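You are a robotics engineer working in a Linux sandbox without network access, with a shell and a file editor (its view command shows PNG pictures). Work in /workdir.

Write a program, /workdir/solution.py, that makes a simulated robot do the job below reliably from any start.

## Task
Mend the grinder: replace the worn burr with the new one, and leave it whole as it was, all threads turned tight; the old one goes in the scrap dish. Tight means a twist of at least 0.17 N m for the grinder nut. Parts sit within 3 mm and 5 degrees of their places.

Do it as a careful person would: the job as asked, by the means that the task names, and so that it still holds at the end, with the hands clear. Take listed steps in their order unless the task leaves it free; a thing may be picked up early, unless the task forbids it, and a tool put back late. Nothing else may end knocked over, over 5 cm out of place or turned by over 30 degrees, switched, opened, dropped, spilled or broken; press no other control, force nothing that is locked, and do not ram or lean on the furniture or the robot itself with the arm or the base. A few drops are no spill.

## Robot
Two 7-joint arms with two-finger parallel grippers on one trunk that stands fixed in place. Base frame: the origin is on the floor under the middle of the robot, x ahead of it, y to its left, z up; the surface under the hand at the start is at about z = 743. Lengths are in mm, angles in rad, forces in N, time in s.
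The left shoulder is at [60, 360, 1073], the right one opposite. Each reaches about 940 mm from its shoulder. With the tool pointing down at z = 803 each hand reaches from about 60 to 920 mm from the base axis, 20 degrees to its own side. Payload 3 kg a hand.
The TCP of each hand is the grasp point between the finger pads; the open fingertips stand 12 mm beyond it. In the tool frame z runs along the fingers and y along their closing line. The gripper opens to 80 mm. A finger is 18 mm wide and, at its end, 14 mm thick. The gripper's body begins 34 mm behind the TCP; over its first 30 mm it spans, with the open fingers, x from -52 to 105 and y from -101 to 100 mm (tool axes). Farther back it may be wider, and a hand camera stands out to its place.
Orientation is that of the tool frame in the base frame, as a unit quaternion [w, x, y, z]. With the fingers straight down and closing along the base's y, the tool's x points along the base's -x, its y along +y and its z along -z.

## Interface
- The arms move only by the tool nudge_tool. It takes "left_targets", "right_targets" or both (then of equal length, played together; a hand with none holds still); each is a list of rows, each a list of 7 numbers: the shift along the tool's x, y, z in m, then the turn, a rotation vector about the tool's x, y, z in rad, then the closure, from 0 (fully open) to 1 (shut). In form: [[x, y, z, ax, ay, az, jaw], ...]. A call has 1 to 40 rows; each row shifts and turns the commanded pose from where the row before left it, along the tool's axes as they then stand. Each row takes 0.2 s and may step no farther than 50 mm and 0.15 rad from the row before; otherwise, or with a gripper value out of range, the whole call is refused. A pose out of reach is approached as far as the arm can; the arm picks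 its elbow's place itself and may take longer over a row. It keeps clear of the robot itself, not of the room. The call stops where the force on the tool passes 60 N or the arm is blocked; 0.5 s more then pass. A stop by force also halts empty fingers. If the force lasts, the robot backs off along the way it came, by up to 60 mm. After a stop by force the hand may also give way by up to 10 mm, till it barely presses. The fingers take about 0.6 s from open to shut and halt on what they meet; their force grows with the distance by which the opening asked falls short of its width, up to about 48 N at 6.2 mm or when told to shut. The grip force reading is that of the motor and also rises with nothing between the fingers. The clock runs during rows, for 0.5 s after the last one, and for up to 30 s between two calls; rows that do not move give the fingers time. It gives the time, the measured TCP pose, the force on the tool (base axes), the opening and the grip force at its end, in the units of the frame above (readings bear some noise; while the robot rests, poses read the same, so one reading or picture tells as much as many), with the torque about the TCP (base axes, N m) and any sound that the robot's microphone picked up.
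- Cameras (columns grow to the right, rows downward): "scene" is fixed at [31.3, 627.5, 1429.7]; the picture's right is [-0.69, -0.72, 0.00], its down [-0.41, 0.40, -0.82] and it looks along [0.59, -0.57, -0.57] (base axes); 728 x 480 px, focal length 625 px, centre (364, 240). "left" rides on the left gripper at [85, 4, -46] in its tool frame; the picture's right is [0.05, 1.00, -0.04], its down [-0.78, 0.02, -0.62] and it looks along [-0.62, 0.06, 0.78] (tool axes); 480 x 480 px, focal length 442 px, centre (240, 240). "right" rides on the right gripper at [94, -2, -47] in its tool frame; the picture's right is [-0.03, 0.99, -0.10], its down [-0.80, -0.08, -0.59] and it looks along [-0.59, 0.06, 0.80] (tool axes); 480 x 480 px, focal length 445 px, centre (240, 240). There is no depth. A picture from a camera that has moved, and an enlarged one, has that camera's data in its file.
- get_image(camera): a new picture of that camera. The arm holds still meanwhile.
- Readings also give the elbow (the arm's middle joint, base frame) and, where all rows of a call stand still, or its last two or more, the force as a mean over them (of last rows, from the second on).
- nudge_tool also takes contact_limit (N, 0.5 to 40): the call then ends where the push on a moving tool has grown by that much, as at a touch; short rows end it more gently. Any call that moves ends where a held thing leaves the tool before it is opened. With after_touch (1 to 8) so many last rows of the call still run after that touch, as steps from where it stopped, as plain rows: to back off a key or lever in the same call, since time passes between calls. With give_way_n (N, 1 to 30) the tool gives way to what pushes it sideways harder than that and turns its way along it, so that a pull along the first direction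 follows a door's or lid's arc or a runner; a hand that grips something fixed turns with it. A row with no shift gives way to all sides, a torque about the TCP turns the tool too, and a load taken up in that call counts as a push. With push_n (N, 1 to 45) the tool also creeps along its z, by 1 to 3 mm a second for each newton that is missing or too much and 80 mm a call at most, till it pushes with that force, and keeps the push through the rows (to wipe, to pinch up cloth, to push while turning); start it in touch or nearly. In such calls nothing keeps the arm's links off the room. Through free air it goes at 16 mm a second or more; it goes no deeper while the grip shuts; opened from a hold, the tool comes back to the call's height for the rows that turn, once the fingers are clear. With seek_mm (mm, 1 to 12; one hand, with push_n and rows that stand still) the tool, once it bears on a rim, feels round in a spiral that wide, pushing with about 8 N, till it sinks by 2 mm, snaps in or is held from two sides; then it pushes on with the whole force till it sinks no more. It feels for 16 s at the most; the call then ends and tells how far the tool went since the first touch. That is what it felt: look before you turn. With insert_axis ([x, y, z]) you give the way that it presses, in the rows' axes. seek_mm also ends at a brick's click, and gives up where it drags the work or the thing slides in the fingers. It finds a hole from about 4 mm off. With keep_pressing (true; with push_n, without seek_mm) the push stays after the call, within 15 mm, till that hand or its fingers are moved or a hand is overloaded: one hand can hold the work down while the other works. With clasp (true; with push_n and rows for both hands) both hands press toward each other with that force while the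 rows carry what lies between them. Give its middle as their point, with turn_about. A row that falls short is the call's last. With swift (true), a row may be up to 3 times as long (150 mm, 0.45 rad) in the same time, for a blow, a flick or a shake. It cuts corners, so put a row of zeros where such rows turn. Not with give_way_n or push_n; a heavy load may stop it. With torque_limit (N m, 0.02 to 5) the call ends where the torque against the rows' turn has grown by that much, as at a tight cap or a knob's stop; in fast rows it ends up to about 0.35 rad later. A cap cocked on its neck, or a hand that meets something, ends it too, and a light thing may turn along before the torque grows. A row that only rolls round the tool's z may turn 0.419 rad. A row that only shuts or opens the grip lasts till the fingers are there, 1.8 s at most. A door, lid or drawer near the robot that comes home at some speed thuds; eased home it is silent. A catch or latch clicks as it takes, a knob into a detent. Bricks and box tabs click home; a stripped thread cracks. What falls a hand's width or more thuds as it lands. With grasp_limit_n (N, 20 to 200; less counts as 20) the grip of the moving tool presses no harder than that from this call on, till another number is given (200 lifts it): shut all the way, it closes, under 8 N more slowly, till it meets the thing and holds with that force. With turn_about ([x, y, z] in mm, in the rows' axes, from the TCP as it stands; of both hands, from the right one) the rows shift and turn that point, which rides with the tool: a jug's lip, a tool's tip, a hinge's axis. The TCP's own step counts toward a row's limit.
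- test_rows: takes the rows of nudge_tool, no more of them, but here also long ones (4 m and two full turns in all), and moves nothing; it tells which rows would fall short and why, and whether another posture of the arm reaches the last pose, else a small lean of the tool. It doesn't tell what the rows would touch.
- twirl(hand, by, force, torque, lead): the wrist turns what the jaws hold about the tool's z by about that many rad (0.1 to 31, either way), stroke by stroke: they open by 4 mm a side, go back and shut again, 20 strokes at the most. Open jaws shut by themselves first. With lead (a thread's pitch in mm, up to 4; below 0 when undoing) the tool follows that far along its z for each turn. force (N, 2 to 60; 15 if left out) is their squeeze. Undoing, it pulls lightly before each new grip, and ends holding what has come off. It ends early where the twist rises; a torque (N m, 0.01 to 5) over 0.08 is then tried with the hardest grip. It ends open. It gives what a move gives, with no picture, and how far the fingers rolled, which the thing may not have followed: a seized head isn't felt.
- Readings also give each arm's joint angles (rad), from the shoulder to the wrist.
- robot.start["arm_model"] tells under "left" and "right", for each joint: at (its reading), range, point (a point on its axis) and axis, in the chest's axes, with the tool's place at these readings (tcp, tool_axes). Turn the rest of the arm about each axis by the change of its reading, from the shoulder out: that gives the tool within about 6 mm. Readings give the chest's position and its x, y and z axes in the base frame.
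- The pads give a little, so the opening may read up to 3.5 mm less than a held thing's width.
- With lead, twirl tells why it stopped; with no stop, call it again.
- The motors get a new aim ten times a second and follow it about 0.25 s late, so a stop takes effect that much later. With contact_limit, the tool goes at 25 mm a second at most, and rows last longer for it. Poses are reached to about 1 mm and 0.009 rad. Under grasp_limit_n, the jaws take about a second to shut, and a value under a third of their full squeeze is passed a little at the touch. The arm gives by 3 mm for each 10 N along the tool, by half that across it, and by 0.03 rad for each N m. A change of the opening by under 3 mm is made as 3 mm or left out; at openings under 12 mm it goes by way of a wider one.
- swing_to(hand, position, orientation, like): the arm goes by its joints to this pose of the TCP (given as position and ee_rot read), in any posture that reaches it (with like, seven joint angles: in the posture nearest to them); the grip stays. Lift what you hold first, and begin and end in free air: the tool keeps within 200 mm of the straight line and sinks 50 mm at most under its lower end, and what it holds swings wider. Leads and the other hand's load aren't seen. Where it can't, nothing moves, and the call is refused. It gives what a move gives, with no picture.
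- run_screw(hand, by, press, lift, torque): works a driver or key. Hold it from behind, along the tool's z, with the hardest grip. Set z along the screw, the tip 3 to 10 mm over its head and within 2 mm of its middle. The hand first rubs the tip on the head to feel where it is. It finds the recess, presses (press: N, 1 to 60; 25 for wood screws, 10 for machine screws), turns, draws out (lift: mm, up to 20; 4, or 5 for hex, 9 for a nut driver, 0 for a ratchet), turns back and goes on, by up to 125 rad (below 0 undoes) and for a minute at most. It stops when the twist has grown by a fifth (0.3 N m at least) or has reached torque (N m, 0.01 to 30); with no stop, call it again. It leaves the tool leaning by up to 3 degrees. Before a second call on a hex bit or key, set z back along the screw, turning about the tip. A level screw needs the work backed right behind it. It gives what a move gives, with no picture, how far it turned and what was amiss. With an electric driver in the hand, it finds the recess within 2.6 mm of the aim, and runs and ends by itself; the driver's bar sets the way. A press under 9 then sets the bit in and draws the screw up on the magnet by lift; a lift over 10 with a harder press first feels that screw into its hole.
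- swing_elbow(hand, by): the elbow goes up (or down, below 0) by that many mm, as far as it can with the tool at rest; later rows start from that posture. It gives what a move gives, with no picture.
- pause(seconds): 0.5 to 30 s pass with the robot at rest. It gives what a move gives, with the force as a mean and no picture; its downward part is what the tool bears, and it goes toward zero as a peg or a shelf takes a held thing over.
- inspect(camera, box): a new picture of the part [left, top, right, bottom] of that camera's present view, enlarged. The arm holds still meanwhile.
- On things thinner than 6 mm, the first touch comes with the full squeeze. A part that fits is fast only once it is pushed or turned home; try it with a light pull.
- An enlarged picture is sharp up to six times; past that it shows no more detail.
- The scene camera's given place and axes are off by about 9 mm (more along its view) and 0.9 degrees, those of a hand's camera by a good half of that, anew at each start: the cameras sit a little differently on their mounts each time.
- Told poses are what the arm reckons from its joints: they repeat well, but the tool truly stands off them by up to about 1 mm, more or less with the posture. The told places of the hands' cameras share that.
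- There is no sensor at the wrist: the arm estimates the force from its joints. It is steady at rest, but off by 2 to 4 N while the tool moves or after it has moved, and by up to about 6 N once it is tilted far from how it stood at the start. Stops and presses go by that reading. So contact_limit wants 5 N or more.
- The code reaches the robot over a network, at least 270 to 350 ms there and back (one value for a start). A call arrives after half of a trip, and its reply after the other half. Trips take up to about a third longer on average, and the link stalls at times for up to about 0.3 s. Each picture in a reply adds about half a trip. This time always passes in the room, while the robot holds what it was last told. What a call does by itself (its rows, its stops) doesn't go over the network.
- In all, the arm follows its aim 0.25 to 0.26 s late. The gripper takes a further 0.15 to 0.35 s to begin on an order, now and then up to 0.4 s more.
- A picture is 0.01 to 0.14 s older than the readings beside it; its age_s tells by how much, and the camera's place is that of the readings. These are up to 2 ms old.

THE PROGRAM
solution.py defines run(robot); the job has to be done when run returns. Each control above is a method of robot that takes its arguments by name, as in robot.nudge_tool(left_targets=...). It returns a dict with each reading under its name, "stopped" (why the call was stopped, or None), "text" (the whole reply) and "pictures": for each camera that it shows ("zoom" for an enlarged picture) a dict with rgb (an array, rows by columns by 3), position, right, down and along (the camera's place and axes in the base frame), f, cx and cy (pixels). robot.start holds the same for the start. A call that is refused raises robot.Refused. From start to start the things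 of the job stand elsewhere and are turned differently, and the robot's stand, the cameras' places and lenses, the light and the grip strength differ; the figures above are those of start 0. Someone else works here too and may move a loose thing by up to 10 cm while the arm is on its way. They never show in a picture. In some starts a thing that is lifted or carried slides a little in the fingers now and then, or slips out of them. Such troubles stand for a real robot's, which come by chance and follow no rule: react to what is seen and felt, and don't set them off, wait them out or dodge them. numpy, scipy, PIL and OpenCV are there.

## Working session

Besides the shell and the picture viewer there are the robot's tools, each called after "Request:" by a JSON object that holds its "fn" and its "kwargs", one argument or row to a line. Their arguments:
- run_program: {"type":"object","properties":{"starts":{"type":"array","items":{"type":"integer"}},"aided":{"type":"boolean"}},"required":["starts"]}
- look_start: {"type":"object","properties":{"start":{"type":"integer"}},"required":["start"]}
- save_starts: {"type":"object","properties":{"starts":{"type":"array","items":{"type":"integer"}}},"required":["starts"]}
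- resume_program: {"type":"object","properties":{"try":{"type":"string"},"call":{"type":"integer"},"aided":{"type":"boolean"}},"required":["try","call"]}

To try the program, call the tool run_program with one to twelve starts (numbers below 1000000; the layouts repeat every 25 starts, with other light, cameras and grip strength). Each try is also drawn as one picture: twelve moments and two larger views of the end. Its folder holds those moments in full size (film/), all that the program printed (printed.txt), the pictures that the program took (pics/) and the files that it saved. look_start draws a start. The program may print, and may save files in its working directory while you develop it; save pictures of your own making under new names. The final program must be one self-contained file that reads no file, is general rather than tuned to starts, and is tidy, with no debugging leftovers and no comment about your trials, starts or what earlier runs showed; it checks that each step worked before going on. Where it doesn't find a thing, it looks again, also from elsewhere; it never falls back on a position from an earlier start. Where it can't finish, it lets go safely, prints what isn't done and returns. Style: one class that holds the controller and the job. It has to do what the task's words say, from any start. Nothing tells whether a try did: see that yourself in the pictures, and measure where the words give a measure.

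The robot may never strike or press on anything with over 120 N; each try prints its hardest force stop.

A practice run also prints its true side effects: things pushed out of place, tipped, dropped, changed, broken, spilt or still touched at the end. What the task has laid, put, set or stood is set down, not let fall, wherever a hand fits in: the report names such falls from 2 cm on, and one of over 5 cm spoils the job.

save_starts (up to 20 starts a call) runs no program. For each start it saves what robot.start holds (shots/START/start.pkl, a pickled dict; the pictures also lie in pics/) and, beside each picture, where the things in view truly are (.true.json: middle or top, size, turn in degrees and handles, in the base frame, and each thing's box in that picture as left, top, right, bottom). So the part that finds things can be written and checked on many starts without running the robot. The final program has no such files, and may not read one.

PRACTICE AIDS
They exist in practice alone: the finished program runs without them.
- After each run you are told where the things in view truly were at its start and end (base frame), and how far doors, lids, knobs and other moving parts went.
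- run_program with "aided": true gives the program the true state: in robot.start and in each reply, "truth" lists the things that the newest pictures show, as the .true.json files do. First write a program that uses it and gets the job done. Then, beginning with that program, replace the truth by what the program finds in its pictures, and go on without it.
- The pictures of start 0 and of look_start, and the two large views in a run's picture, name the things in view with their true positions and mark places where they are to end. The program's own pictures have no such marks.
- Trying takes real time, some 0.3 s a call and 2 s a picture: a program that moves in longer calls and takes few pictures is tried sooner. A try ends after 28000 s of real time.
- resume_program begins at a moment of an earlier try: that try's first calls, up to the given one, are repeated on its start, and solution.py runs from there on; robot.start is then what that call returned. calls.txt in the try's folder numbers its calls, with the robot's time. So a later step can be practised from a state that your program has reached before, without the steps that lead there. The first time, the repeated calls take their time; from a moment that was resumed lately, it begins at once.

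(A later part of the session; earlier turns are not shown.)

```bash
cd /workdir; for s in 0 13; do grep -A0 "RES" runs/024_start$s/log.txt | cut -c1-300; done; grep -A22 "RES keep" runs/024_start0/log.txt | cut -c1-300 | tail -14
```

```text
#1 2s       . RESUME>go l 5 [419.9 419.9 387.0] [-180   90] e [-0.1 -0.1 -0.5] F [-1.0 -1.4  1.3] Tz -0.14 op 80.1 J [-0.1 -0.6 -0.1  2.5 -0.1  1.2 -0.1] 
#2 5s       . RESUME>go r 10 [ 449.0 -420.0  387.1] [180  90] e [-1.0  0.0 -0.4] F [0.0 0.2 0.5] Tz 0.05 op 80.1 J [ 0.0 -0.5 -0.2  2.4 -0.1  1.2 -0.1] 
--
#5 14s       . RESUME>creep l 19 [400.7  60.5  74.8] [-103    3] e [-0.3 -0.6  0.6] F [-2.5 -1.7  1.2] Tz -0.08 op 80.1 J [-0.0  0.6  0.2  2.4  1.5  1.4  0.1] 
#6 16s       . RESUME>grip l 1 [401.2  61.0  74.7] [-103    3] e [ 0.2 -0.1  0.5] F [-2.2 -1.6  0.6] Tz -0.17 op 51.0 J [-0.0  0.6  0.2  2.4  1.5  1.4  0.1] 
#7 18s       . run>RESUME l 5 [401.2  60.5  73.8] [-103    3] e [ 0.2 -0.6  9.6] F [-6.8  3.4 34.4] Tz 0.07 op 50.7 J [-0.0  0.6  0.2  2.4  1.5  1.4  0.1] 
#8 19s       . run>RESUME l 4 [401.3  60.3  74.0] [-103    3] e [ 0.3 -0.8  0.2] F [-1.8 -2.0  1.4] Tz -0.2 op 50.7 J [-0.0  0.6  0.3  2.4  1.5  1.4  0.1] 
#9 21s       . RESUME>grip l 1 [400.5  61.3  73.9] [-103    3] e [-0.5  0.2  0.1] F [-1.8 -2.1  0.8] Tz -0.22 op 79.6 J [-0.0  0.6  0.3  2.4  1.5  1.4  0.1] 
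#9 21s RES 55 200 open 52.2 51.9 slid -0.9 F 33.8 drag [0.0 1.0 0.0] 0
#10 22s       . RESUME>creep l 1 [401.3  61.9  72.1] [-103    3] e [ 0.3 -0.1  0.8] F [-1.5 -2.1  0.3] Tz -0.21 op 79.6 J [-0.0  0.6  0.2  2.4  1.5  1.4  0.1] 
#11 24s       . RESUME>grip l 1 [401.3  61.8  71.6] [-103    3] e [ 0.3 -0.2  0.3] F [-1.2 -1.9  0.5] Tz -0.25 op 51.0 J [-0.0  0.6  0.2  2.4  1.5  1.4  0.1] 
#12 26s       . run>RESUME l 5 [401.5  61.7  71.6] [-103    3] e [ 0.5 -0.4 10.4] F [-6.0  4.0 37.5] Tz -0.21 op 51.0 J [-0.0  0.7  0.2  2.4  1.5  1.4  0.1] 
#13 28s       . run>RESUME l 4 [401.3  61.7  71.7] [-103    3] e [ 0.3 -0.3  0.1] F [-1.3 -1.8  0.5] Tz -0.25 op 51.0 J [-0.0  0.7  0.2  2.4  1.5  1.4  0.1] 
#14 29s       . RESUME>grip l 1 [401.3  61.8  71.7] [-103    3] e [ 0.3 -0.2  0.1] F [-1.2 -1.9  0.5] Tz -0.26 op 79.8 J [-0.0  0.7  0.2  2.4  1.5  1.4  0.1] 
#14 29s RES 52 200 open 52.2 52.2 slid 0.0 F 37.0 drag [0.0 0.0 0.0] 0
#15 30s       . RESUME>creep l 2 [401.1  61.7  77.9] [-103    3] e [ 0.1 -0.3  0.7] F [-1.2 -2.4  0.1] Tz -0.34 op 79.8 J [-0.0  0.6  0.3  2.4  1.5  1.4  0.1] 
#16 32s       . RESUME>grip l 1 [401.1  61.6  77.9] [-103    3] e [ 0.1 -0.4  0.7] F [-1.2 -2.5  0.3] Tz -0.33 op 52.0 J [-0.0  0.6  0.3  2.4  1.5  1.4  0.2] 
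#17 35s       . run>RESUME l 5 [401.5  61.6  73.3] [-103    3] e [ 0.5 -0.4  6.1] F [-4.1  0.0 21.5] Tz -0.01 op 50.2 J [-0.0  0.7  0.3  2.4  1.5  1.4  0.1] 
#18 36s       . run>RESUME l 3 [401.0  62.1  73.5] [-103    3] e [-0.0  0.1  0.2] F [-1.6 -2.8  1.4] Tz -0.14 op 50.2 J [-0.0  0.6  0.3  2.4  1.5  1.4  0.1] 
#19 38s       . RESUME>grip l 1 [401.1  62.2  73.4] [-103    3] e [0.1 0.2 0.1] F [-2.4 -2.2  1.0] Tz -0.15 op 80.1 J [-0.0  0.6  0.3  2.4  1.5  1.4  0.1] 
#19 38s RES 58 200 open 53.3 51.4 slid -4.6 F 21.2 drag [0.0 1.0 0.0] 0
#20 39s       . RESUME>creep l 2 [400.4  62.8  68.8] [-103    3] e [-0.6 -0.2  0.5] F [-2.3 -2.2  0.8] Tz -0.16 op 80.1 J [-0.0  0.7  0.2  2.4  1.5  1.4  0.1] 
#21 41s       . RESUME>grip l 1 [400.7  63.2  69.0] [-103    3] e [-0.3  0.2  0.7] F [-2.7 -2.7  1.1] Tz -0.17 op 51.7 J [-0.0  0.7  0.2  2.4  1.5  1.4  0.1] 
#22 43s       . run>RESUME l 5 [400.9  63.1  68.9] [-103    3] e [-0.2  0.1 10.6] F [-7.1  3.2 37.6] Tz -0.12 op 51.7 J [-0.0  0.7  0.2  2.4  1.5  1.4  0.1] 
#23 45s       . run>RESUME l 4 [400.8  62.8  69.1] [-103    3] e [-0.3 -0.3  0.2] F [-2.7 -3.0  1.6] Tz -0.18 op 51.7 J [-0.0  0.7  0.2  2.4  1.5  1.4  0.1] 
#24 46s       . RESUME>grip l 1 [400.8  62.9  69.2] [-103    3] e [-0.3 -0.2  0.3] F [-3.0 -2.4  0.9] Tz -0.11 op 79.8 J [-0.0  0.7  0.2  2.4  1.5  1.4  0.1] 
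#24 46s RES 49 200 open 53.0 53.0 slid -0.1 F 36.5 drag [0.0 1.0 0.0] 0
#25 47s       . RESUME>creep l 3 [400.6  63.0  80.4] [-103    3] e [-0.4  0.0  0.4] F [-3.5 -1.2 -1.0] Tz -0.06 op 79.8 J [-0.0  0.6  0.3  2.4  1.5  1.4  0.2] 
#26 50s       . RESUME>grip l 1 [400.7  62.9  80.3] [-103    3] e [-0.3 -0.1  0.3] F [-3.4 -1.2 -1.0] Tz -0.06 op 52.8 J [-0.0  0.6  0.3  2.4  1.5  1.4  0.2] 
#27 52s       . run>RESUME l 5 [401.0  62.5  76.2] [-103    3] e [-0.1 -0.5  6.2] F [-7.6  1.0 19.8] Tz 0.16 op 51.5 J [-0.0  0.6  0.3  2.4  1.5  1.4  0.1] 
#28 53s       . run>RESUME l 3 [400.8  62.6  75.9] [-103    3] e [-0.2 -0.4 -0.3] F [-3.3 -1.3 -0.4] Tz 0.04 op 51.0 J [-0.0  0.6  0.3  2.4  1.5  1.4  0.2] 
--
#29 54s       . RESUME>grip l 1 [400.9  62.5  76.0] [-103    3] e [-0.1 -0.5 -0.2] F [-3.2 -1.3 -0.8] Tz -0.01 op 79.8 J [-0.0  0.6  0.3  2.4  1.5  1.4  0.2] 
#29 54s RES 61 200 open 54.1 52.7 slid -4.1 F 20.8 drag [12.0 -7.0  0.0] 0
#30 56s       . RESUME>creep l 4 [413.0  56.0  65.1] [-103    3] e [ 0.0 -0.0 -0.3] F [-3.3 -1.6  0.4] Tz 0.06 op 79.8 J [-0.0  0.7  0.3  2.3  1.5  1.4  0.2] 
#31 58s       . RESUME>grip l 1 [413.0  56.1  65.1] [-103    3] e [ 0.0  0.1 -0.3] F [-3.3 -1.8  0.5] Tz 0.08 op 54.1 J [-0.0  0.7  0.3  2.3  1.5  1.4  0.2] 
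#32 60s       . run>RESUME l 5 [413.2  56.0  65.0] [-103    3] e [ 0.2 -0.1  9.6] F [-7.3  3.7 33.3] Tz 0.11 op 54.1 J [-0.0  0.7  0.3  2.3  1.5  1.4  0.2] 
#33 62s       . run>RESUME l 4 [413.1  55.9  65.2] [-103    3] e [ 0.1 -0.2  0.2] F [-3.4 -1.9  0.7] Tz 0.06 op 54.1 J [-0.0  0.7  0.3  2.3  1.5  1.4  0.2] 
#34 63s       . RESUME>grip l 1 [413.1  55.9  65.2] [-103    3] e [ 0.1 -0.2  0.2] F [-3.4 -1.8  0.5] Tz 0.06 op 80.1 J [-0.0  0.7  0.3  2.3  1.5  1.4  0.2] 
#34 63s RES 46 200 open 55.4 55.4 slid -0.1 F 32.8 drag [0.0 0.0 0.0] 0
#35 64s       . RESUME>creep l 1 [413.0  56.1  62.5] [-103    3] e [0.0 0.1 0.0] F [-3.1 -1.9  0.5] Tz 0.07 op 80.1 J [-0.0  0.7  0.3  2.3  1.5  1.4  0.2] 
#36 66s       . RESUME>grip l 1 [413.1  56.1  62.6] [-103    3] e [0.1 0.1 0.1] F [-2.8 -1.9  0.5] Tz 0.06 op 55.1 J [-0.0  0.7  0.3  2.3  1.5  1.4  0.2] 
#37 68s       . run>RESUME l 5 [413.2  56.0  62.5] [-103    3] e [ 0.2 -0.0 10.0] F [-7.8  4.0 36.8] Tz 0.11 op 55.1 J [-0.0  0.7  0.3  2.3  1.5  1.4  0.2] 
#38 70s       . run>RESUME l 4 [413.2  55.9  62.6] [-103    3] e [ 0.2 -0.1  0.1] F [-3.1 -2.0  0.8] Tz 0.07 op 55.1 J [-0.0  0.7  0.3  2.3  1.5  1.4  0.2] 
#39 71s       . RESUME>grip l 1 [413.2  55.9  62.6] [-103    3] e [ 0.2 -0.1  0.1] F [-3.1 -1.9  0.4] Tz 0.08 op 80.1 J [-0.0  0.7  0.3  2.3  1.5  1.4  0.2] 
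#39 71s RES 43 200 open 56.4 56.4 slid -0.1 F 36.3 drag [0.0 0.0 0.0] 0
#40 72s       . RESUME>creep l 1 [413.3  55.7  60.0] [-103    3] e [ 0.3 -0.3  0.4] F [-2.8 -2.0  1.1] Tz 0.04 op 80.1 J [-0.0  0.7  0.3  2.3  1.5  1.4  0.2] 
#41 74s       . RESUME>grip l 1 [413.3  55.8  59.9] [-103    3] e [ 0.3 -0.2  0.3] F [-2.8 -2.1  1.0] Tz 0.06 op 56.4 J [-0.0  0.7  0.3  2.3  1.5  1.4  0.2] 
#42 76s       . run>RESUME l 5 [413.5  55.7  59.8] [-103    3] e [ 0.5 -0.4 10.2] F [-8.0  4.2 36.9] Tz 0.11 op 56.4 J [-0.0  0.7  0.3  2.3  1.5  1.4  0.2] 
#43 78s       . run>RESUME l 4 [413.0  56.1  59.9] [-103    3] e [0.0 0.1 0.1] F [-3.1 -1.5  0.9] Tz 0.04 op 56.4 J [-0.0  0.7  0.3  2.3  1.5  1.4  0.2] 
#44 79s       . RESUME>grip l 1 [413.0  56.1  59.9] [-103    3] e [0.0 0.1 0.1] F [-2.9 -2.0  0.8] Tz 0.06 op 80.1 J [-0.0  0.7  0.3  2.3  1.5  1.4  0.2] 
#44 79s RES 40 200 open 57.8 57.8 slid -0.1 F 35.9 drag [0.0 0.0 0.0] 0
#45 81s       . RESUME>creep l 5 [413.2  56.3  84.5] [-103    3] e [ 0.2 -0.7  0.5] F [-1.9 -2.8 -0.5] Tz -0.04 op 80.1 J [-0.0  0.6  0.3  2.4  1.5  1.4  0.2] 
#46 83s       . RESUME>grip l 1 [413.3  56.7  84.3] [-103    3] e [ 0.3 -0.3  0.3] F [-2.2 -2.9 -0.4] Tz -0.02 op 55.4 J [-0.0  0.6  0.3  2.4  1.5  1.4  0.2] 
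#47 86s       . run>RESUME l 5 [413.7  56.7  77.7] [-103    3] e [ 0.7 -0.3  3.8] F [-1.7 -2.5 14.3] Tz 0.04 op 52.0 J [-0.0  0.7  0.3  2.3  1.5  1.4  0.2] 
#48 87s       . run>RESUME l 2 [412.8  56.9  77.9] [-103    3] e [-0.2 -0.1  0.2] F [-2.1 -3.4  1.5] Tz -0.06 op 52.0 J [0.0 0.6 0.2 2.3 1.5 1.4 0.2] 
#49 88s       . RESUME>grip l 1 [412.9  56.9  78.0] [-103    3] e [-0.1 -0.1  0.3] F [-1.7 -2.9  1.1] Tz -0.08 op 79.8 J [0.0 0.6 0.2 2.3 1.5 1.4 0.2] 
#49 88s RES 65 200 open 56.7 53.3 slid -6.6 F 14.7 drag [0.0 0.0 0.0] 0
#50 90s       . RESUME>creep l 3 [412.8  57.0  89.1] [-103    3] e [-0.2 -0.0  0.2] F [-1.3 -2.8  0.2] Tz -0.16 op 79.8 J [0.0 0.6 0.2 2.4 1.5 1.4 0.2] 
#51 92s       . RESUME>grip l 1 [412.8  56.9  89.3] [-103    3] e [-0.2 -0.1  0.4] F [-1.3 -2.7  0.3] Tz -0.16 op 56.4 J [0.0 0.6 0.2 2.4 1.5 1.4 0.2] 
#52 93s       . run>RESUME l 5 [413.0  56.6  89.0] [-103    3] e [-0.0 -0.4 10.1] F [-5.6  2.5 34.1] Tz -0.09 op 56.4 J [0.0 0.6 0.2 2.4 1.5 1.4 0.2] 
#53 95s       . run>RESUME l 4 [412.5  56.9  89.3] [-103    3] e [-0.5 -0.1  0.3] F [-0.6 -3.4  0.7] Tz -0.25 op 56.4 J [0.0 0.6 0.2 2.4 1.5 1.4 0.2] 
#54 97s       . RESUME>grip l 1 [412.4  56.9  89.3] [-103    3] e [-0.6 -0.1  0.3] F [-0.8 -3.4  0.4] Tz -0.27 op 80.1 J [0.0 0.6 0.2 2.4 1.5 1.4 0.2] 
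#54 97s RES 70 200 open 57.8 57.8 slid -0.3 F 33.8 drag [0.0 0.0 0.0] 0
#55 98s       . RESUME>creep l 2 [411.9  57.6  94.9] [-103    3] e [-0.1  0.5  0.2] F [-1.1 -4.0  0.6] Tz -0.26 op 80.1 J [0.0 0.6 0.3 2.4 1.5 1.4 0.2] 
#56 100s       . RESUME>grip l 1 [411.9  57.5  94.9] [-103    3] e [-0.1  0.4  0.2] F [-1.0 -4.0  0.6] Tz -0.24 op 56.4 J [0.0 0.6 0.3 2.4 1.5 1.4 0.2] 
#57 102s       . run>RESUME l 5 [412.2  57.2  94.7] [-103    3] e [ 0.2  0.1 10.0] F [-5.8  1.6 36.5] Tz -0.16 op 56.4 J [0.0 0.6 0.3 2.4 1.5 1.4 0.2] 
#58 103s       . run>RESUME l 4 [412.1  56.8  95.0] [-103    3] e [ 0.1 -0.3  0.3] F [-1.4 -4.3  1.2] Tz -0.23 op 56.4 J [-0.0  0.6  0.3  2.4  1.5  1.4  0.2] 
#59 105s       . RESUME>grip l 1 [412.1  56.8  95.0] [-103    3] e [ 0.1 -0.3  0.3] F [-1.3 -3.9  0.7] Tz -0.23 op 80.1 J [-0.0  0.6  0.3  2.4  1.5  1.4  0.2] 
#59 105s RES 76 200 open 57.8 57.8 slid -0.2 F 35.9 drag [0.0 0.0 0.0] 0
#60 106s       . RESUME>creep l 2 [411.8  57.0 100.4] [-103    3] e [-0.2 -0.0 -0.2] F [-0.9 -4.1  0.7] Tz -0.22 op 80.1 J [-0.0  0.6  0.3  2.4  1.5  1.4  0.2] 
#61 108s       . RESUME>grip l 1 [411.8  56.9 100.4] [-103    3] e [-0.2 -0.1 -0.2] F [-0.9 -4.2  0.8] Tz -0.21 op 56.4 J [-0.0  0.6  0.3  2.4  1.5  1.4  0.2] 
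#62 110s       . run>RESUME l 5 [412.0  56.8 100.3] [-103    3] e [ 0.0 -0.3  9.7] F [-5.1  0.8 33.3] Tz -0.16 op 56.4 J [-0.0  0.6  0.3  2.4  1.5  1.4  0.2] 
#63 112s       . run>RESUME l 4 [411.9  56.7 100.3] [-103    3] e [-0.1 -0.4  0.0] F [-1.0 -4.3  0.9] Tz -0.22 op 56.4 J [-0.0  0.6  0.3  2.4  1.5  1.4  0.2] 
#64 113s       . RESUME>grip l 1 [412.0  56.8 100.4] [-103    3] e [ 0.0 -0.3  0.1] F [-1.2 -3.7  1.0] Tz -0.1 op 80.1 J [-0.0  0.6  0.3  2.4  1.5  1.4  0.2] 
#64 113s RES 82 200 open 57.8 57.8 slid -0.1 F 32.5 drag [0.0 0.0 0.0] 0
#65 115s       . RESUME>creep l 6 [411.8  56.8  74.2] [-103    3] e [-0.2 -0.2 -0.0] F [-1.9 -2.6  2.1] Tz -0.17 op 80.1 J [0.0 0.7 0.2 2.3 1.5 1.4 0.2] 
#66 117s       . RESUME>grip l 1 [411.9  56.7  74.4] [-103    3] e [-0.1 -0.3  0.2] F [-1.6 -2.7  2.3] Tz -0.16 op 50.4 J [0.0 0.7 0.2 2.3 1.5 1.4 0.2] 
#67 119s       . run>RESUME l 5 [412.2  56.3  73.6] [-103    3] e [ 0.2 -0.8  9.4] F [-6.0  2.5 32.9] Tz -0.12 op 50.4 J [0.0 0.7 0.2 2.3 1.5 1.4 0.2] 
#68 121s       . run>RESUME l 4 [411.9  56.6  73.8] [-103    3] e [-0.1 -0.5  0.2] F [-2.7 -4.5  1.7] Tz -0.17 op 50.4 J [0.0 0.7 0.2 2.3 1.5 1.4 0.2] 
#69 122s       . RESUME>grip l 1 [412.0  56.6  73.9] [-103    3] e [ 0.0 -0.5  0.3] F [-2.1 -3.2  1.8] Tz -0.15 op 80.1 J [0.0 0.7 0.2 2.3 1.5 1.4 0.2] 
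#69 122s RES 55 30 open 51.6 51.6 slid -0.8 F 30.6 drag [0.0 0.0 0.0] 0
#70 123s       . RESUME>creep l 1 [411.6  58.0  71.5] [-103    3] e [-0.4 -0.0  0.2] F [-1.9 -3.6  2.0] Tz -0.15 op 80.1 J [0.0 0.7 0.2 2.3 1.5 1.4 0.2] 
#71 126s       . RESUME>grip l 1 [411.5  58.0  71.5] [-103    3] e [-0.5 -0.0  0.2] F [-2.0 -3.7  2.0] Tz -0.17 op 51.0 J [0.0 0.7 0.2 2.3 1.5 1.4 0.2] 
#72 127s       . run>RESUME l 5 [411.7  57.9  71.4] [-103    3] e [-0.3 -0.1 10.1] F [-7.0  2.5 37.3] Tz -0.1 op 51.0 J [0.0 0.7 0.2 2.3 1.5 1.4 0.2] 
#73 129s       . run>RESUME l 4 [411.6  57.6  71.6] [-103    3] e [-0.4 -0.4  0.2] F [-1.9 -4.1  2.4] Tz -0.15 op 51.0 J [0.0 0.7 0.2 2.3 1.5 1.4 0.2] 
#74 130s       . RESUME>grip l 1 [411.6  57.6  71.6] [-103    3] e [-0.4 -0.4  0.2] F [-2.0 -3.7  2.1] Tz -0.14 op 79.8 J [0.0 0.7 0.2 2.3 1.5 1.4 0.2] 
#74 130s RES 52 30 open 52.2 52.2 slid -0.1 F 35.3 drag [0.0 0.0 0.0] 0
#75 132s       . RESUME>creep l 1 [411.9  57.7  74.5] [-103    3] e [-0.1 -0.3  0.3] F [-2.2 -3.1  1.2] Tz -0.15 op 79.8 J [-0.0  0.7  0.2  2.3  1.5  1.4  0.2] 
#76 134s       . RESUME>grip l 1 [411.9  57.7  74.5] [-103    3] e [-0.1 -0.3  0.3] F [-2.2 -3.1  1.1] Tz -0.14 op 50.4 J [-0.0  0.7  0.2  2.3  1.5  1.4  0.2] 
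#77 135s       . run>RESUME l 5 [412.0  57.4  74.3] [-103    3] e [-0.0 -0.7 10.1] F [-7.1  2.8 36.7] Tz -0.07 op 50.4 J [-0.0  0.7  0.2  2.3  1.5  1.4  0.2] 
#78 137s       . run>RESUME l 4 [411.9  56.9  74.5] [-103    3] e [-0.1 -1.1  0.2] F [-2.2 -3.6  1.9] Tz -0.14 op 50.2 J [-0.0  0.7  0.3  2.3  1.5  1.4  0.2] 
#79 139s       . RESUME>grip l 1 [412.1  58.0  74.5] [-103    3] e [ 0.1 -0.0  0.2] F [-2.1 -2.7  1.3] Tz -0.1 op 80.1 J [-0.0  0.7  0.2  2.3  1.5  1.4  0.2] 
#79 139s RES 55 200 open 51.6 51.6 slid -0.2 F 35.6 drag [0.0 1.0 0.0] 0
#80 141s       . RESUME>grip l 1 [412.2  58.0  74.6] [-103    3] e [ 0.2 -0.0  0.3] F [-2.2 -2.5  1.3] Tz -0.09 op 50.4 J [-0.0  0.7  0.2  2.3  1.5  1.4  0.2] 
#81 143s       . run>RESUME l 8 [412.4  57.7  74.3] [-103    3] e [ 0.4 -0.3  0.0] F [-5.1  1.1 22.8] Tz -0.07 op 50.2 J [-0.0  0.7  0.2  2.3  1.5  1.4  0.2] 
#81 143s RES keep time_s: 143.2
--
#82 145s       . run>RESUME r 4 [ 449.1 -419.8  388.0] [124  90] e [0.0 0.0 0.0] F [0.0 0.1 0.0] Tz 0.0 op 80.1 J [-0.2 -0.5  0.0  2.4 -0.0  1.2  0.8] STOP stopped in row 4 (right hand): the torque grew by the amount asked; the commanded pose is 
#82 145s RES after stop stopped in row 4 (right hand): the torque grew by the amount asked; the commanded pose is now the measured one [-4.9, 0.8, 22.4]
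#83 148s RES [-4.7, 0.5, 22.6] [412.3, 57.3, 816.8]
#84 149s       . RESUME>grip l 1 [412.6  57.7  67.9] [-103    3] e [ 0.6 -0.3 -6.4] F [-2.0 -2.1  1.8] Tz -0.1 op 80.1 J [-0.0  0.7  0.2  2.3  1.5  1.4  0.2] 
#84 149s RES [-2.0, -2.1, 1.8] [412.6, 57.7, 810.4]
#1 3s       . RESUME>go l 10 [419.5 420.4 380.8] [-180   90] e [-0.5  0.4 -0.7] F [-0.4 -2.2  0.4] Tz 0.09 op 80.0 J [ 0.4 -0.7 -0.5  2.5 -0.3  1.3  0.1] 
#2 4s       . RESUME>go r 2 [ 449.9 -419.8  382.0] [180  90] e [-0.1  0.2  0.5] F [0.1 1.3 1.9] Tz 0.11 op 80.0 J [-0.0 -0.5 -0.1  2.4 -0.0  1.2 -0.1] 
--
#5 13s       . RESUME>creep l 19 [ 347.6 -160.7   74.8] [-123    3] e [ 0.6  0.3 -0.3] F [3.9 1.3 0.7] Tz -0.13 op 80.0 J [0.7 0.8 0.1 2.0 1.7 1.4 0.4] 
#6 15s       . RESUME>grip l 1 [ 347.6 -160.6   75.0] [-123    3] e [ 0.6  0.4 -0.1] F [4.3 0.5 0.6] Tz -0.19 op 52.1 J [0.7 0.8 0.1 2.0 1.7 1.4 0.4] 
#7 17s       . run>RESUME l 5 [ 347.5 -160.9   74.6] [-123    3] e [0.5 0.1 9.5] F [ 0.4  8.4 27.9] Tz -0.26 op 52.0 J [0.7 0.8 0.1 2.0 1.7 1.4 0.4] 
#8 18s       . run>RESUME l 4 [ 347.5 -160.9   74.5] [-123    3] e [ 0.5  0.1 -0.1] F [3.2 1.0 3.6] Tz -0.21 op 51.9 J [0.7 0.8 0.1 2.0 1.7 1.4 0.4] 
#9 20s       . RESUME>grip l 1 [ 347.6 -160.7   74.1] [-123    3] e [ 0.6  0.3 -0.5] F [4.4 0.4 1.4] Tz -0.12 op 79.9 J [0.7 0.8 0.1 2.0 1.7 1.4 0.4] 
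#9 20s RES 55 200 open 52.7 52.6 slid -0.4 F 27.3 drag [0.0 0.0 0.0] 0
#10 21s       . RESUME>creep l 1 [ 347.6 -162.0   71.7] [-123    3] e [ 0.6 -0.0 -0.5] F [ 3.2 -1.4  2.5] Tz -0.05 op 79.9 J [0.7 0.8 0.1 2.0 1.7 1.4 0.4] 
#11 23s       . RESUME>grip l 1 [ 347.5 -161.9   71.5] [-123    3] e [ 0.5  0.1 -0.7] F [ 3.4 -1.0  2.3] Tz -0.04 op 52.4 J [0.7 0.8 0.1 2.0 1.7 1.4 0.4] 
#12 25s       . run>RESUME l 5 [ 347.6 -162.0   71.5] [-123    3] e [ 0.6 -0.1  9.4] F [-0.6  7.8 30.4] Tz 0.03 op 52.4 J [0.7 0.8 0.1 2.0 1.7 1.4 0.4] 
#13 26s       . run>RESUME l 4 [ 347.6 -162.1   71.6] [-123    3] e [ 0.6 -0.2  0.1] F [ 3.6 -0.1  5.0] Tz -0.06 op 52.4 J [0.7 0.8 0.1 2.0 1.7 1.4 0.4] 
#14 28s       . RESUME>grip l 1 [ 347.5 -161.7   70.8] [-123    3] e [ 0.5  0.2 -0.7] F [ 2.3 -0.5  2.0] Tz 0.03 op 80.0 J [0.7 0.8 0.1 2.0 1.7 1.4 0.4] 
#14 28s RES 52 200 open 53.0 53.0 slid 0.0 F 28.1 drag [0.0 0.0 0.0] 0
#15 29s       . RESUME>creep l 2 [ 348.8 -161.9   77.6] [-123    3] e [ 0.8  0.1 -0.5] F [1.9 1.0 0.0] Tz 0.09 op 80.0 J [0.7 0.8 0.1 2.0 1.7 1.4 0.4] 
#16 31s       . RESUME>grip l 1 [ 348.6 -162.0   77.6] [-123    3] e [ 0.6  0.0 -0.5] F [ 1.9  0.5 -0.7] Tz 0.05 op 53.0 J [0.7 0.8 0.1 2.0 1.7 1.4 0.4] 
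#17 33s       . run>RESUME l 5 [ 348.8 -162.3   76.7] [-123    3] e [ 0.8 -0.3  8.6] F [ 0.0  6.4 24.5] Tz -0.24 op 52.7 J [0.7 0.8 0.1 2.0 1.7 1.4 0.4] 
#18 34s       . run>RESUME l 3 [ 348.8 -162.3   76.7] [-123    3] e [ 0.8 -0.3  0.0] F [2.5 0.1 2.6] Tz -0.15 op 52.7 J [0.7 0.8 0.1 2.0 1.7 1.4 0.4] 
#19 36s       . RESUME>grip l 1 [ 348.4 -162.1   75.9] [-123    3] e [ 0.4 -0.1 -0.8] F [ 3.9  0.0 -0.3] Tz -0.14 op 79.7 J [0.7 0.8 0.1 2.0 1.7 1.4 0.4] 
#19 36s RES 58 200 open 53.6 53.3 slid -0.9 F 25.2 drag [0.0 0.0 0.0] 0
#20 37s       . RESUME>creep l 2 [ 348.6 -163.0   69.0] [-123    3] e [ 0.6  0.0 -0.2] F [3.9 0.8 2.4] Tz -0.11 op 79.7 J [0.7 0.8 0.1 2.0 1.7 1.4 0.4] 
#21 39s       . RESUME>grip l 1 [ 348.6 -163.2   68.8] [-123    3] e [ 0.6 -0.2 -0.4] F [3.6 1.2 1.0] Tz -0.11 op 53.4 J [0.7 0.8 0.1 2.0 1.7 1.4 0.4] 
#22 41s       . run>RESUME l 5 [ 348.7 -163.3   68.7] [-123    3] e [ 0.7 -0.3  9.5] F [-0.6  9.8 28.2] Tz -0.08 op 53.4 J [0.7 0.8 0.1 2.0 1.7 1.4 0.4] 
#23 43s       . run>RESUME l 4 [ 348.7 -163.4   68.8] [-123    3] e [ 0.7 -0.4  0.1] F [3.3 1.9 3.8] Tz -0.16 op 53.4 J [0.7 0.8 0.1 2.0 1.7 1.4 0.4] 
#24 44s       . RESUME>grip l 1 [ 348.6 -163.3   67.9] [-123    3] e [ 0.6 -0.3 -0.8] F [ 4.9 -0.4 -1.0] Tz -0.17 op 80.0 J [0.7 0.8 0.1 2.0 1.7 1.4 0.4] 
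#24 44s RES 49 200 open 54.0 54.0 slid -0.1 F 27.2 drag [0.0 0.0 0.0] 0
#25 45s       . RESUME>creep l 3 [ 349.7 -162.9   80.2] [-123    3] e [ 0.7  0.1 -0.9] F [ 2.1 -0.7 -1.2] Tz -0.24 op 80.0 J [0.7 0.8 0.1 2.0 1.7 1.4 0.4] 
#26 47s       . RESUME>grip l 1 [ 349.5 -162.9   80.3] [-123    3] e [ 0.5  0.1 -0.8] F [ 3.5 -1.2 -1.3] Tz -0.43 op 54.1 J [0.7 0.8 0.1 2.0 1.7 1.4 0.4] 
#27 49s       . run>RESUME l 5 [ 349.8 -163.2   79.8] [-123    3] e [ 0.7 -0.2  8.7] F [-2.2  6.3 25.7] Tz -0.31 op 54.0 J [0.7 0.8 0.1 2.0 1.7 1.4 0.4] 
#28 51s       . run>RESUME l 3 [ 349.7 -163.2   79.5] [-123    3] e [ 0.6 -0.2 -0.3] F [ 1.3 -1.9 -1.2] Tz -0.27 op 53.7 J [0.7 0.8 0.1 2.0 1.7 1.4 0.4] 
#29 52s       . RESUME>grip l 1 [ 349.5 -162.8   79.5] [-123    3] e [ 0.4  0.2 -0.3] F [ 2.2 -0.5  0.8] Tz -0.26 op 79.7 J [0.7 0.8 0.1 2.0 1.7 1.4 0.4] 
#29 52s RES 61 200 open 54.7 54.6 slid -0.5 F 27.0 drag [0.0 1.0 0.0] 0
#30 54s       . RESUME>creep l 3 [ 349.5 -163.2   66.2] [-123    3] e [ 0.5 -0.2 -0.1] F [ 3.2 -0.2  0.9] Tz -0.26 op 79.7 J [0.7 0.8 0.1 2.0 1.7 1.4 0.4] 
#31 55s       . RESUME>grip l 1 [ 349.4 -163.0   66.2] [-123    3] e [ 0.4  0.0 -0.1] F [2.8 0.1 0.8] Tz -0.21 op 54.5 J [0.7 0.8 0.1 2.0 1.7 1.4 0.4] 
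#32 57s       . run>RESUME l 5 [ 349.5 -163.1   66.1] [-123    3] e [ 0.5 -0.1  9.9] F [-1.5  9.3 28.2] Tz -0.19 op 54.4 J [0.7 0.8 0.1 2.0 1.7 1.4 0.4] 
#33 59s       . run>RESUME l 4 [ 349.5 -163.3   66.2] [-123    3] e [ 0.5 -0.3  0.1] F [2.4 1.2 3.4] Tz -0.26 op 54.4 J [0.7 0.8 0.1 2.0 1.7 1.4 0.4] 
--
#34 60s       . RESUME>grip l 1 [ 349.5 -163.3   64.9] [-123    3] e [ 0.5 -0.3 -1.2] F [ 3.0 -0.3  0.2] Tz -0.21 op 80.0 J [0.7 0.8 0.1 2.0 1.7 1.4 0.4] 
#34 60s RES 46 200 open 55.1 55.0 slid -0.1 F 27.4 drag [-11.0   4.0   0.0] 0
#35 62s       . RESUME>creep l 3 [ 338.4 -159.8   62.6] [-123    3] e [ 0.4  0.2 -0.7] F [ 3.2 -1.3  2.0] Tz -0.31 op 80.0 J [0.7 0.8 0.1 2.0 1.7 1.4 0.3] 
#36 64s       . RESUME>grip l 1 [ 338.5 -159.8   62.7] [-123    3] e [ 0.5  0.2 -0.6] F [ 3.4 -0.7  2.1] Tz -0.28 op 56.7 J [0.7 0.8 0.1 2.0 1.7 1.4 0.3] 
#37 65s       . run>RESUME l 5 [ 338.6 -159.9   62.7] [-123    3] e [0.6 0.1 9.4] F [-0.6  8.2 30.2] Tz -0.23 op 56.7 J [0.7 0.8 0.1 2.0 1.7 1.4 0.3] 
#38 67s       . run>RESUME l 4 [ 338.6 -160.0   62.7] [-123    3] e [ 0.6 -0.1  0.0] F [3.1 0.3 5.2] Tz -0.31 op 56.7 J [0.7 0.8 0.1 2.0 1.7 1.4 0.3] 
#39 68s       . RESUME>grip l 1 [ 338.5 -159.8   62.5] [-123    3] e [ 0.5  0.1 -0.2] F [ 2.6 -0.2  1.1] Tz -0.18 op 79.7 J [0.7 0.8 0.1 2.0 1.7 1.4 0.3] 
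#39 68s RES 43 200 open 57.3 57.3 slid 0.0 F 28.1 drag [0.0 0.0 0.0] 0
#40 69s       . RESUME>creep l 1 [ 339.6 -159.8   60.2] [-123    3] e [ 0.6  0.1 -0.1] F [3.1 0.0 1.6] Tz -0.17 op 79.7 J [0.7 0.8 0.1 2.0 1.7 1.4 0.3] 
#41 71s       . RESUME>grip l 1 [ 339.6 -159.7   60.1] [-123    3] e [ 0.6  0.2 -0.2] F [3.5 0.1 0.7] Tz -0.18 op 57.8 J [0.7 0.8 0.1 2.0 1.7 1.4 0.3] 
#42 73s       . run>RESUME l 5 [ 339.7 -159.8   60.0] [-123    3] e [0.7 0.1 9.7] F [-0.8  8.9 28.8] Tz -0.13 op 57.8 J [0.7 0.8 0.1 2.0 1.7 1.4 0.3] 
#43 75s       . run>RESUME l 4 [ 339.7 -159.9   60.1] [-123    3] e [0.7 0.0 0.1] F [3.1 0.6 3.5] Tz -0.22 op 57.8 J [0.7 0.8 0.1 2.0 1.7 1.4 0.3] 
#44 76s       . RESUME>grip l 1 [ 339.9 -160.0   59.1] [-123    3] e [ 0.9 -0.1 -0.9] F [ 3.6 -0.3  1.8] Tz -0.13 op 79.8 J [0.7 0.8 0.1 2.0 1.7 1.4 0.3] 
#44 76s RES 40 200 open 58.5 58.5 slid -0.1 F 28.1 drag [0.0 0.0 0.0] 0
#45 78s       . RESUME>creep l 6 [ 339.6 -160.5   84.3] [-123    3] e [ 0.6  0.5 -0.8] F [ 2.2  0.1 -0.7] Tz -0.1 op 79.8 J [0.7 0.7 0.1 2.0 1.7 1.4 0.4] 
#46 80s       . RESUME>grip l 1 [ 339.5 -160.5   84.4] [-123    3] e [ 0.5  0.5 -0.7] F [ 2.3  0.2 -1.0] Tz -0.12 op 56.5 J [0.7 0.7 0.1 2.0 1.7 1.4 0.4] 
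#47 82s       . run>RESUME l 5 [ 339.5 -161.2   79.9] [-123    3] e [ 0.5 -0.2  4.8] F [ 2.0  3.8 16.4] Tz -0.33 op 54.7 J [0.7 0.8 0.1 2.0 1.7 1.4 0.4] 
#48 84s       . run>RESUME l 2 [ 339.5 -161.2   79.6] [-123    3] e [ 0.5 -0.2 -0.3] F [3.6 0.9 4.7] Tz -0.2 op 54.4 J [0.7 0.8 0.1 2.0 1.7 1.4 0.4] 
#49 85s       . RESUME>grip l 1 [ 339.5 -161.2   79.6] [-123    3] e [ 0.5 -0.2 -0.3] F [3.7 0.1 1.5] Tz -0.22 op 80.0 J [0.7 0.8 0.1 2.0 1.7 1.4 0.4] 
#49 85s RES 65 200 open 57.1 55.3 slid -4.5 F 17.4 drag [0.0 0.0 0.0] 0
#50 86s       . RESUME>creep l 3 [ 339.7 -161.2   89.1] [-123    3] e [ 0.7 -0.2 -0.9] F [ 3.5  0.1 -0.8] Tz -0.34 op 80.0 J [0.7 0.7 0.1 2.0 1.7 1.4 0.4] 
#51 88s       . RESUME>grip l 1 [ 339.4 -161.2   89.1] [-123    3] e [ 0.4 -0.2 -0.9] F [ 2.9 -1.0  0.4] Tz -0.39 op 58.3 J [0.7 0.7 0.1 2.0 1.7 1.4 0.4] 
#52 90s       . run>RESUME l 5 [ 339.4 -161.4   89.0] [-123    3] e [ 0.4 -0.4  9.0] F [ 0.7  3.8 24.0] Tz -0.34 op 58.3 J [0.7 0.7 0.1 2.0 1.7 1.4 0.4] 
#53 92s       . run>RESUME l 4 [ 339.4 -161.2   89.1] [-123    3] e [ 0.3 -0.3  0.1] F [ 4.1 -3.3  2.8] Tz -0.36 op 58.3 J [0.7 0.7 0.1 2.0 1.7 1.4 0.4] 
#54 93s       . RESUME>grip l 1 [ 339.5 -161.0   88.1] [-123    3] e [ 0.4 -0.1 -0.9] F [ 4.0 -1.0  0.6] Tz -0.38 op 80.0 J [0.7 0.7 0.1 2.0 1.7 1.4 0.4] 
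#54 93s RES 70 200 open 59.0 59.0 slid -0.1 F 23.6 drag [0.0 0.0 0.0] 0
#55 94s       . RESUME>creep l 2 [ 340.4 -160.8   95.5] [-123    3] e [ 0.4  0.2 -0.4] F [ 2.1 -1.4 -0.2] Tz -0.39 op 80.0 J [0.7 0.7 0.1 2.0 1.7 1.4 0.4] 
#56 96s       . RESUME>grip l 1 [ 340.2 -160.8   95.4] [-123    3] e [ 0.2  0.2 -0.5] F [ 2.3 -1.3 -0.4] Tz -0.39 op 58.3 J [0.7 0.7 0.1 2.0 1.7 1.4 0.4] 
#57 98s       . run>RESUME l 5 [ 340.2 -161.1   95.3] [-123    3] e [ 0.2 -0.1  9.4] F [-1.4  6.7 27.3] Tz -0.35 op 58.3 J [0.7 0.7 0.1 2.0 1.7 1.4 0.4] 
#58 100s       . run>RESUME l 4 [ 340.2 -161.1   95.4] [-123    3] e [ 0.2 -0.1  0.1] F [ 2.5 -0.5  2.5] Tz -0.42 op 58.3 J [0.7 0.7 0.1 2.0 1.7 1.4 0.4] 
#59 101s       . RESUME>grip l 1 [ 340.4 -161.0   94.2] [-123    3] e [ 0.4 -0.0 -1.1] F [ 3.0 -0.5  1.8] Tz -0.42 op 80.0 J [0.7 0.7 0.1 2.0 1.7 1.4 0.4] 
#59 101s RES 76 200 open 59.0 59.0 slid -0.1 F 27.7 drag [0.0 0.0 0.0] 0
#60 102s       . RESUME>creep l 2 [ 340.3 -161.5  100.7] [-123    3] e [ 0.3  0.5 -1.2] F [ 3.7 -0.3  0.3] Tz -0.49 op 80.0 J [0.7 0.7 0.1 2.0 1.7 1.4 0.4] 
#61 104s       . RESUME>grip l 1 [ 340.3 -161.8  100.7] [-123    3] e [ 0.3  0.2 -1.2] F [ 2.8 -0.7  0.8] Tz -0.45 op 58.3 J [0.7 0.7 0.1 2.0 1.7 1.4 0.4] 
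#62 106s       . run>RESUME l 5 [ 340.4 -162.0  100.6] [-123    3] e [0.4 0.0 8.7] F [-0.4  6.3 25.2] Tz -0.42 op 58.3 J [0.7 0.7 0.1 2.0 1.7 1.4 0.4] 
#63 107s       . run>RESUME l 3 [ 340.4 -162.0  100.6] [-123    3] e [ 0.3 -0.0  0.0] F [ 2.6 -0.3  3.7] Tz -0.5 op 58.3 J [0.7 0.7 0.1 2.0 1.7 1.4 0.4] 
#64 109s       . RESUME>grip l 1 [ 340.6 -161.9  100.0] [-123    3] e [ 0.5  0.1 -0.6] F [3.9 0.1 0.2] Tz -0.34 op 80.0 J [0.7 0.7 0.1 2.0 1.7 1.4 0.4] 
#64 109s RES 82 200 open 59.0 59.0 slid -0.1 F 24.4 drag [0.0 0.0 0.0] 0
#65 111s       . RESUME>creep l 6 [ 340.6 -162.2   74.7] [-123    3] e [ 0.6 -0.2 -0.5] F [ 3.2 -0.7  0.5] Tz -0.26 op 80.0 J [0.7 0.8 0.1 2.0 1.7 1.4 0.4] 
#66 113s       . RESUME>grip l 1 [ 340.5 -162.2   74.7] [-123    3] e [ 0.5 -0.2 -0.5] F [ 3.2 -0.5  0.7] Tz -0.25 op 52.4 J [0.7 0.8 0.1 2.0 1.7 1.4 0.4] 
#67 115s       . run>RESUME l 5 [ 340.5 -162.5   74.2] [-123    3] e [ 0.5 -0.5  9.1] F [-0.6  7.5 26.8] Tz -0.33 op 52.3 J [0.7 0.8 0.1 2.0 1.7 1.4 0.4] 
#68 117s       . run>RESUME l 4 [ 340.3 -162.2   74.0] [-123    3] e [ 0.3 -0.2 -0.2] F [ 4.0 -2.5  3.1] Tz -0.24 op 52.2 J [0.7 0.8 0.1 2.0 1.7 1.4 0.4] 
#69 118s       . RESUME>grip l 1 [ 340.3 -162.0   73.7] [-123    3] e [ 0.3 -0.0 -0.5] F [ 3.2 -0.3  1.2] Tz -0.26 op 80.0 J [0.7 0.8 0.1 2.0 1.7 1.4 0.4] 
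#69 118s RES 55 30 open 53.0 52.9 slid -0.5 F 26.1 drag [0.0 0.0 0.0] 0
#70 119s       . RESUME>creep l 1 [ 340.2 -162.0   71.2] [-123    3] e [ 0.2 -0.0 -1.0] F [3.5 0.0 0.5] Tz -0.23 op 80.0 J [0.7 0.8 0.1 2.0 1.7 1.4 0.4] 
#71 122s       . RESUME>grip l 1 [ 340.3 -162.0   71.4] [-123    3] e [ 0.3 -0.0 -0.8] F [ 3.5 -0.1  0.6] Tz -0.26 op 52.9 J [0.7 0.8 0.1 2.0 1.7 1.4 0.4] 
#72 123s       . run>RESUME l 5 [ 340.4 -162.1   71.4] [-123    3] e [ 0.3 -0.1  9.3] F [-0.4  8.7 28.8] Tz -0.21 op 52.9 J [0.7 0.8 0.1 2.0 1.7 1.4 0.4] 
#73 125s       . run>RESUME l 4 [ 340.4 -162.2   71.4] [-123    3] e [ 0.3 -0.3  0.0] F [3.3 0.7 3.9] Tz -0.31 op 52.9 J [0.7 0.8 0.1 2.0 1.7 1.4 0.4] 
#74 126s       . RESUME>grip l 1 [ 340.5 -162.2   71.1] [-123    3] e [ 0.4 -0.3 -0.3] F [ 2.6 -0.4  0.8] Tz -0.31 op 79.9 J [0.7 0.8 0.1 2.0 1.7 1.4 0.4] 
#74 126s RES 52 30 open 53.5 53.5 slid 0.0 F 28.2 drag [1.0 0.0 0.0] 0
#75 127s       . RESUME>creep l 1 [ 341.6 -162.2   74.1] [-123    3] e [ 0.6 -0.2 -1.1] F [4.5 0.7 0.4] Tz -0.41 op 79.9 J [0.7 0.8 0.1 2.0 1.7 1.4 0.4] 
#76 130s       . RESUME>grip l 1 [ 341.4 -162.2   74.3] [-123    3] e [ 0.4 -0.2 -0.9] F [4.6 0.5 0.3] Tz -0.45 op 52.1 J [0.7 0.8 0.1 2.0 1.7 1.4 0.4] 
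#77 131s       . run>RESUME l 5 [ 341.4 -162.4   74.2] [-123    3] e [ 0.4 -0.5  9.0] F [ 0.5  9.0 27.4] Tz -0.43 op 52.0 J [0.7 0.8 0.1 2.0 1.7 1.4 0.4] 
#78 133s       . run>RESUME l 4 [ 341.4 -162.5   74.2] [-123    3] e [ 0.4 -0.6  0.0] F [4.2 1.1 2.7] Tz -0.48 op 52.0 J [0.7 0.8 0.1 2.0 1.7 1.4 0.4] 
#79 134s       . RESUME>grip l 1 [ 341.3 -162.2   73.3] [-123    3] e [ 0.3 -0.3 -0.9] F [2.6 0.0 0.3] Tz -0.16 op 80.0 J [0.7 0.8 0.1 2.0 1.7 1.4 0.4] 
#79 134s RES 55 200 open 52.7 52.6 slid -0.1 F 27.1 drag [0.0 0.0 0.0] 0
#80 136s       . RESUME>grip l 1 [ 341.4 -162.2   73.4] [-123    3] e [ 0.4 -0.3 -0.8] F [2.6 0.3 0.0] Tz -0.15 op 52.0 J [0.7 0.8 0.1 2.0 1.7 1.4 0.4] 
#81 139s       . run>RESUME l 8 [ 341.4 -162.3   73.3] [-123    3] e [ 0.4 -0.4 -0.9] F [ 0.3  5.4 24.0] Tz -0.13 op 51.9 J [0.7 0.8 0.1 2.0 1.7 1.4 0.4] 
#81 139s RES keep time_s: 138.7
--
#82 140s       . run>RESUME r 4 [ 449.5 -419.6  382.3] [157  90] e [0.0 0.0 0.0] F [-0.6  0.1  0.1] Tz 0.12 op 80.0 J [-0.1 -0.5 -0.0  2.4 -0.0  1.2  0.3] STOP stopped in row 3 (right hand): the torque grew by the amount asked; the commanded pose is 
#82 140s RES after stop stopped in row 3 (right hand): the torque grew by the amount asked; the commanded pose is now the measured one [0.9, 6.7, 24.9]
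#83 143s RES [0.8, 4.7, 23.7] [341.5, -162.5, 821.8]
#84 144s       . RESUME>grip l 1 [ 341.1 -161.7   64.4] [-123    3] e [ 0.1  0.2 -9.8] F [4.1 0.0 3.2] Tz -0.34 op 79.9 J [0.7 0.8 0.1 2.0 1.7 1.4 0.4] 
#84 144s RES [4.1, 0.0, 3.2] [341.1, -161.7, 812.9]
left_joint angles: [-0.003, 0.658, 0.25, 2.34, 1.501, 1.386, 0.169]
left_elbow: [316.8, 341.2, 1274.1]
right_position: [449.6, -419.8, 1130.1]
right_ee_rot: [0.001, 0.0, 1.0, 0.0]
right_ft_force: [-0.7, 0.1, -1.1]
right_mean force: [-0.79, 0.06, -1.01]
right_ft_torque: [-0.02, -0.1, 0.1]
right_opening: 80.1
right_grasp_force: 0.0
right_joint angles: [0.04, -0.52, -0.164, 2.428, -0.087, 1.229, -0.073]
right_elbow: [-26.1, -376.9, 1388.1]
left joints allow a turn about the tool's z of: [3.84, -1.92]
chest position: [-0.5, 0.2, 1073.2]
chest axes: [[1.0, 0.0, 0.0004], [0.0, 1.0, 0.0], [-0.0004, 0.0, 1.0]]
```

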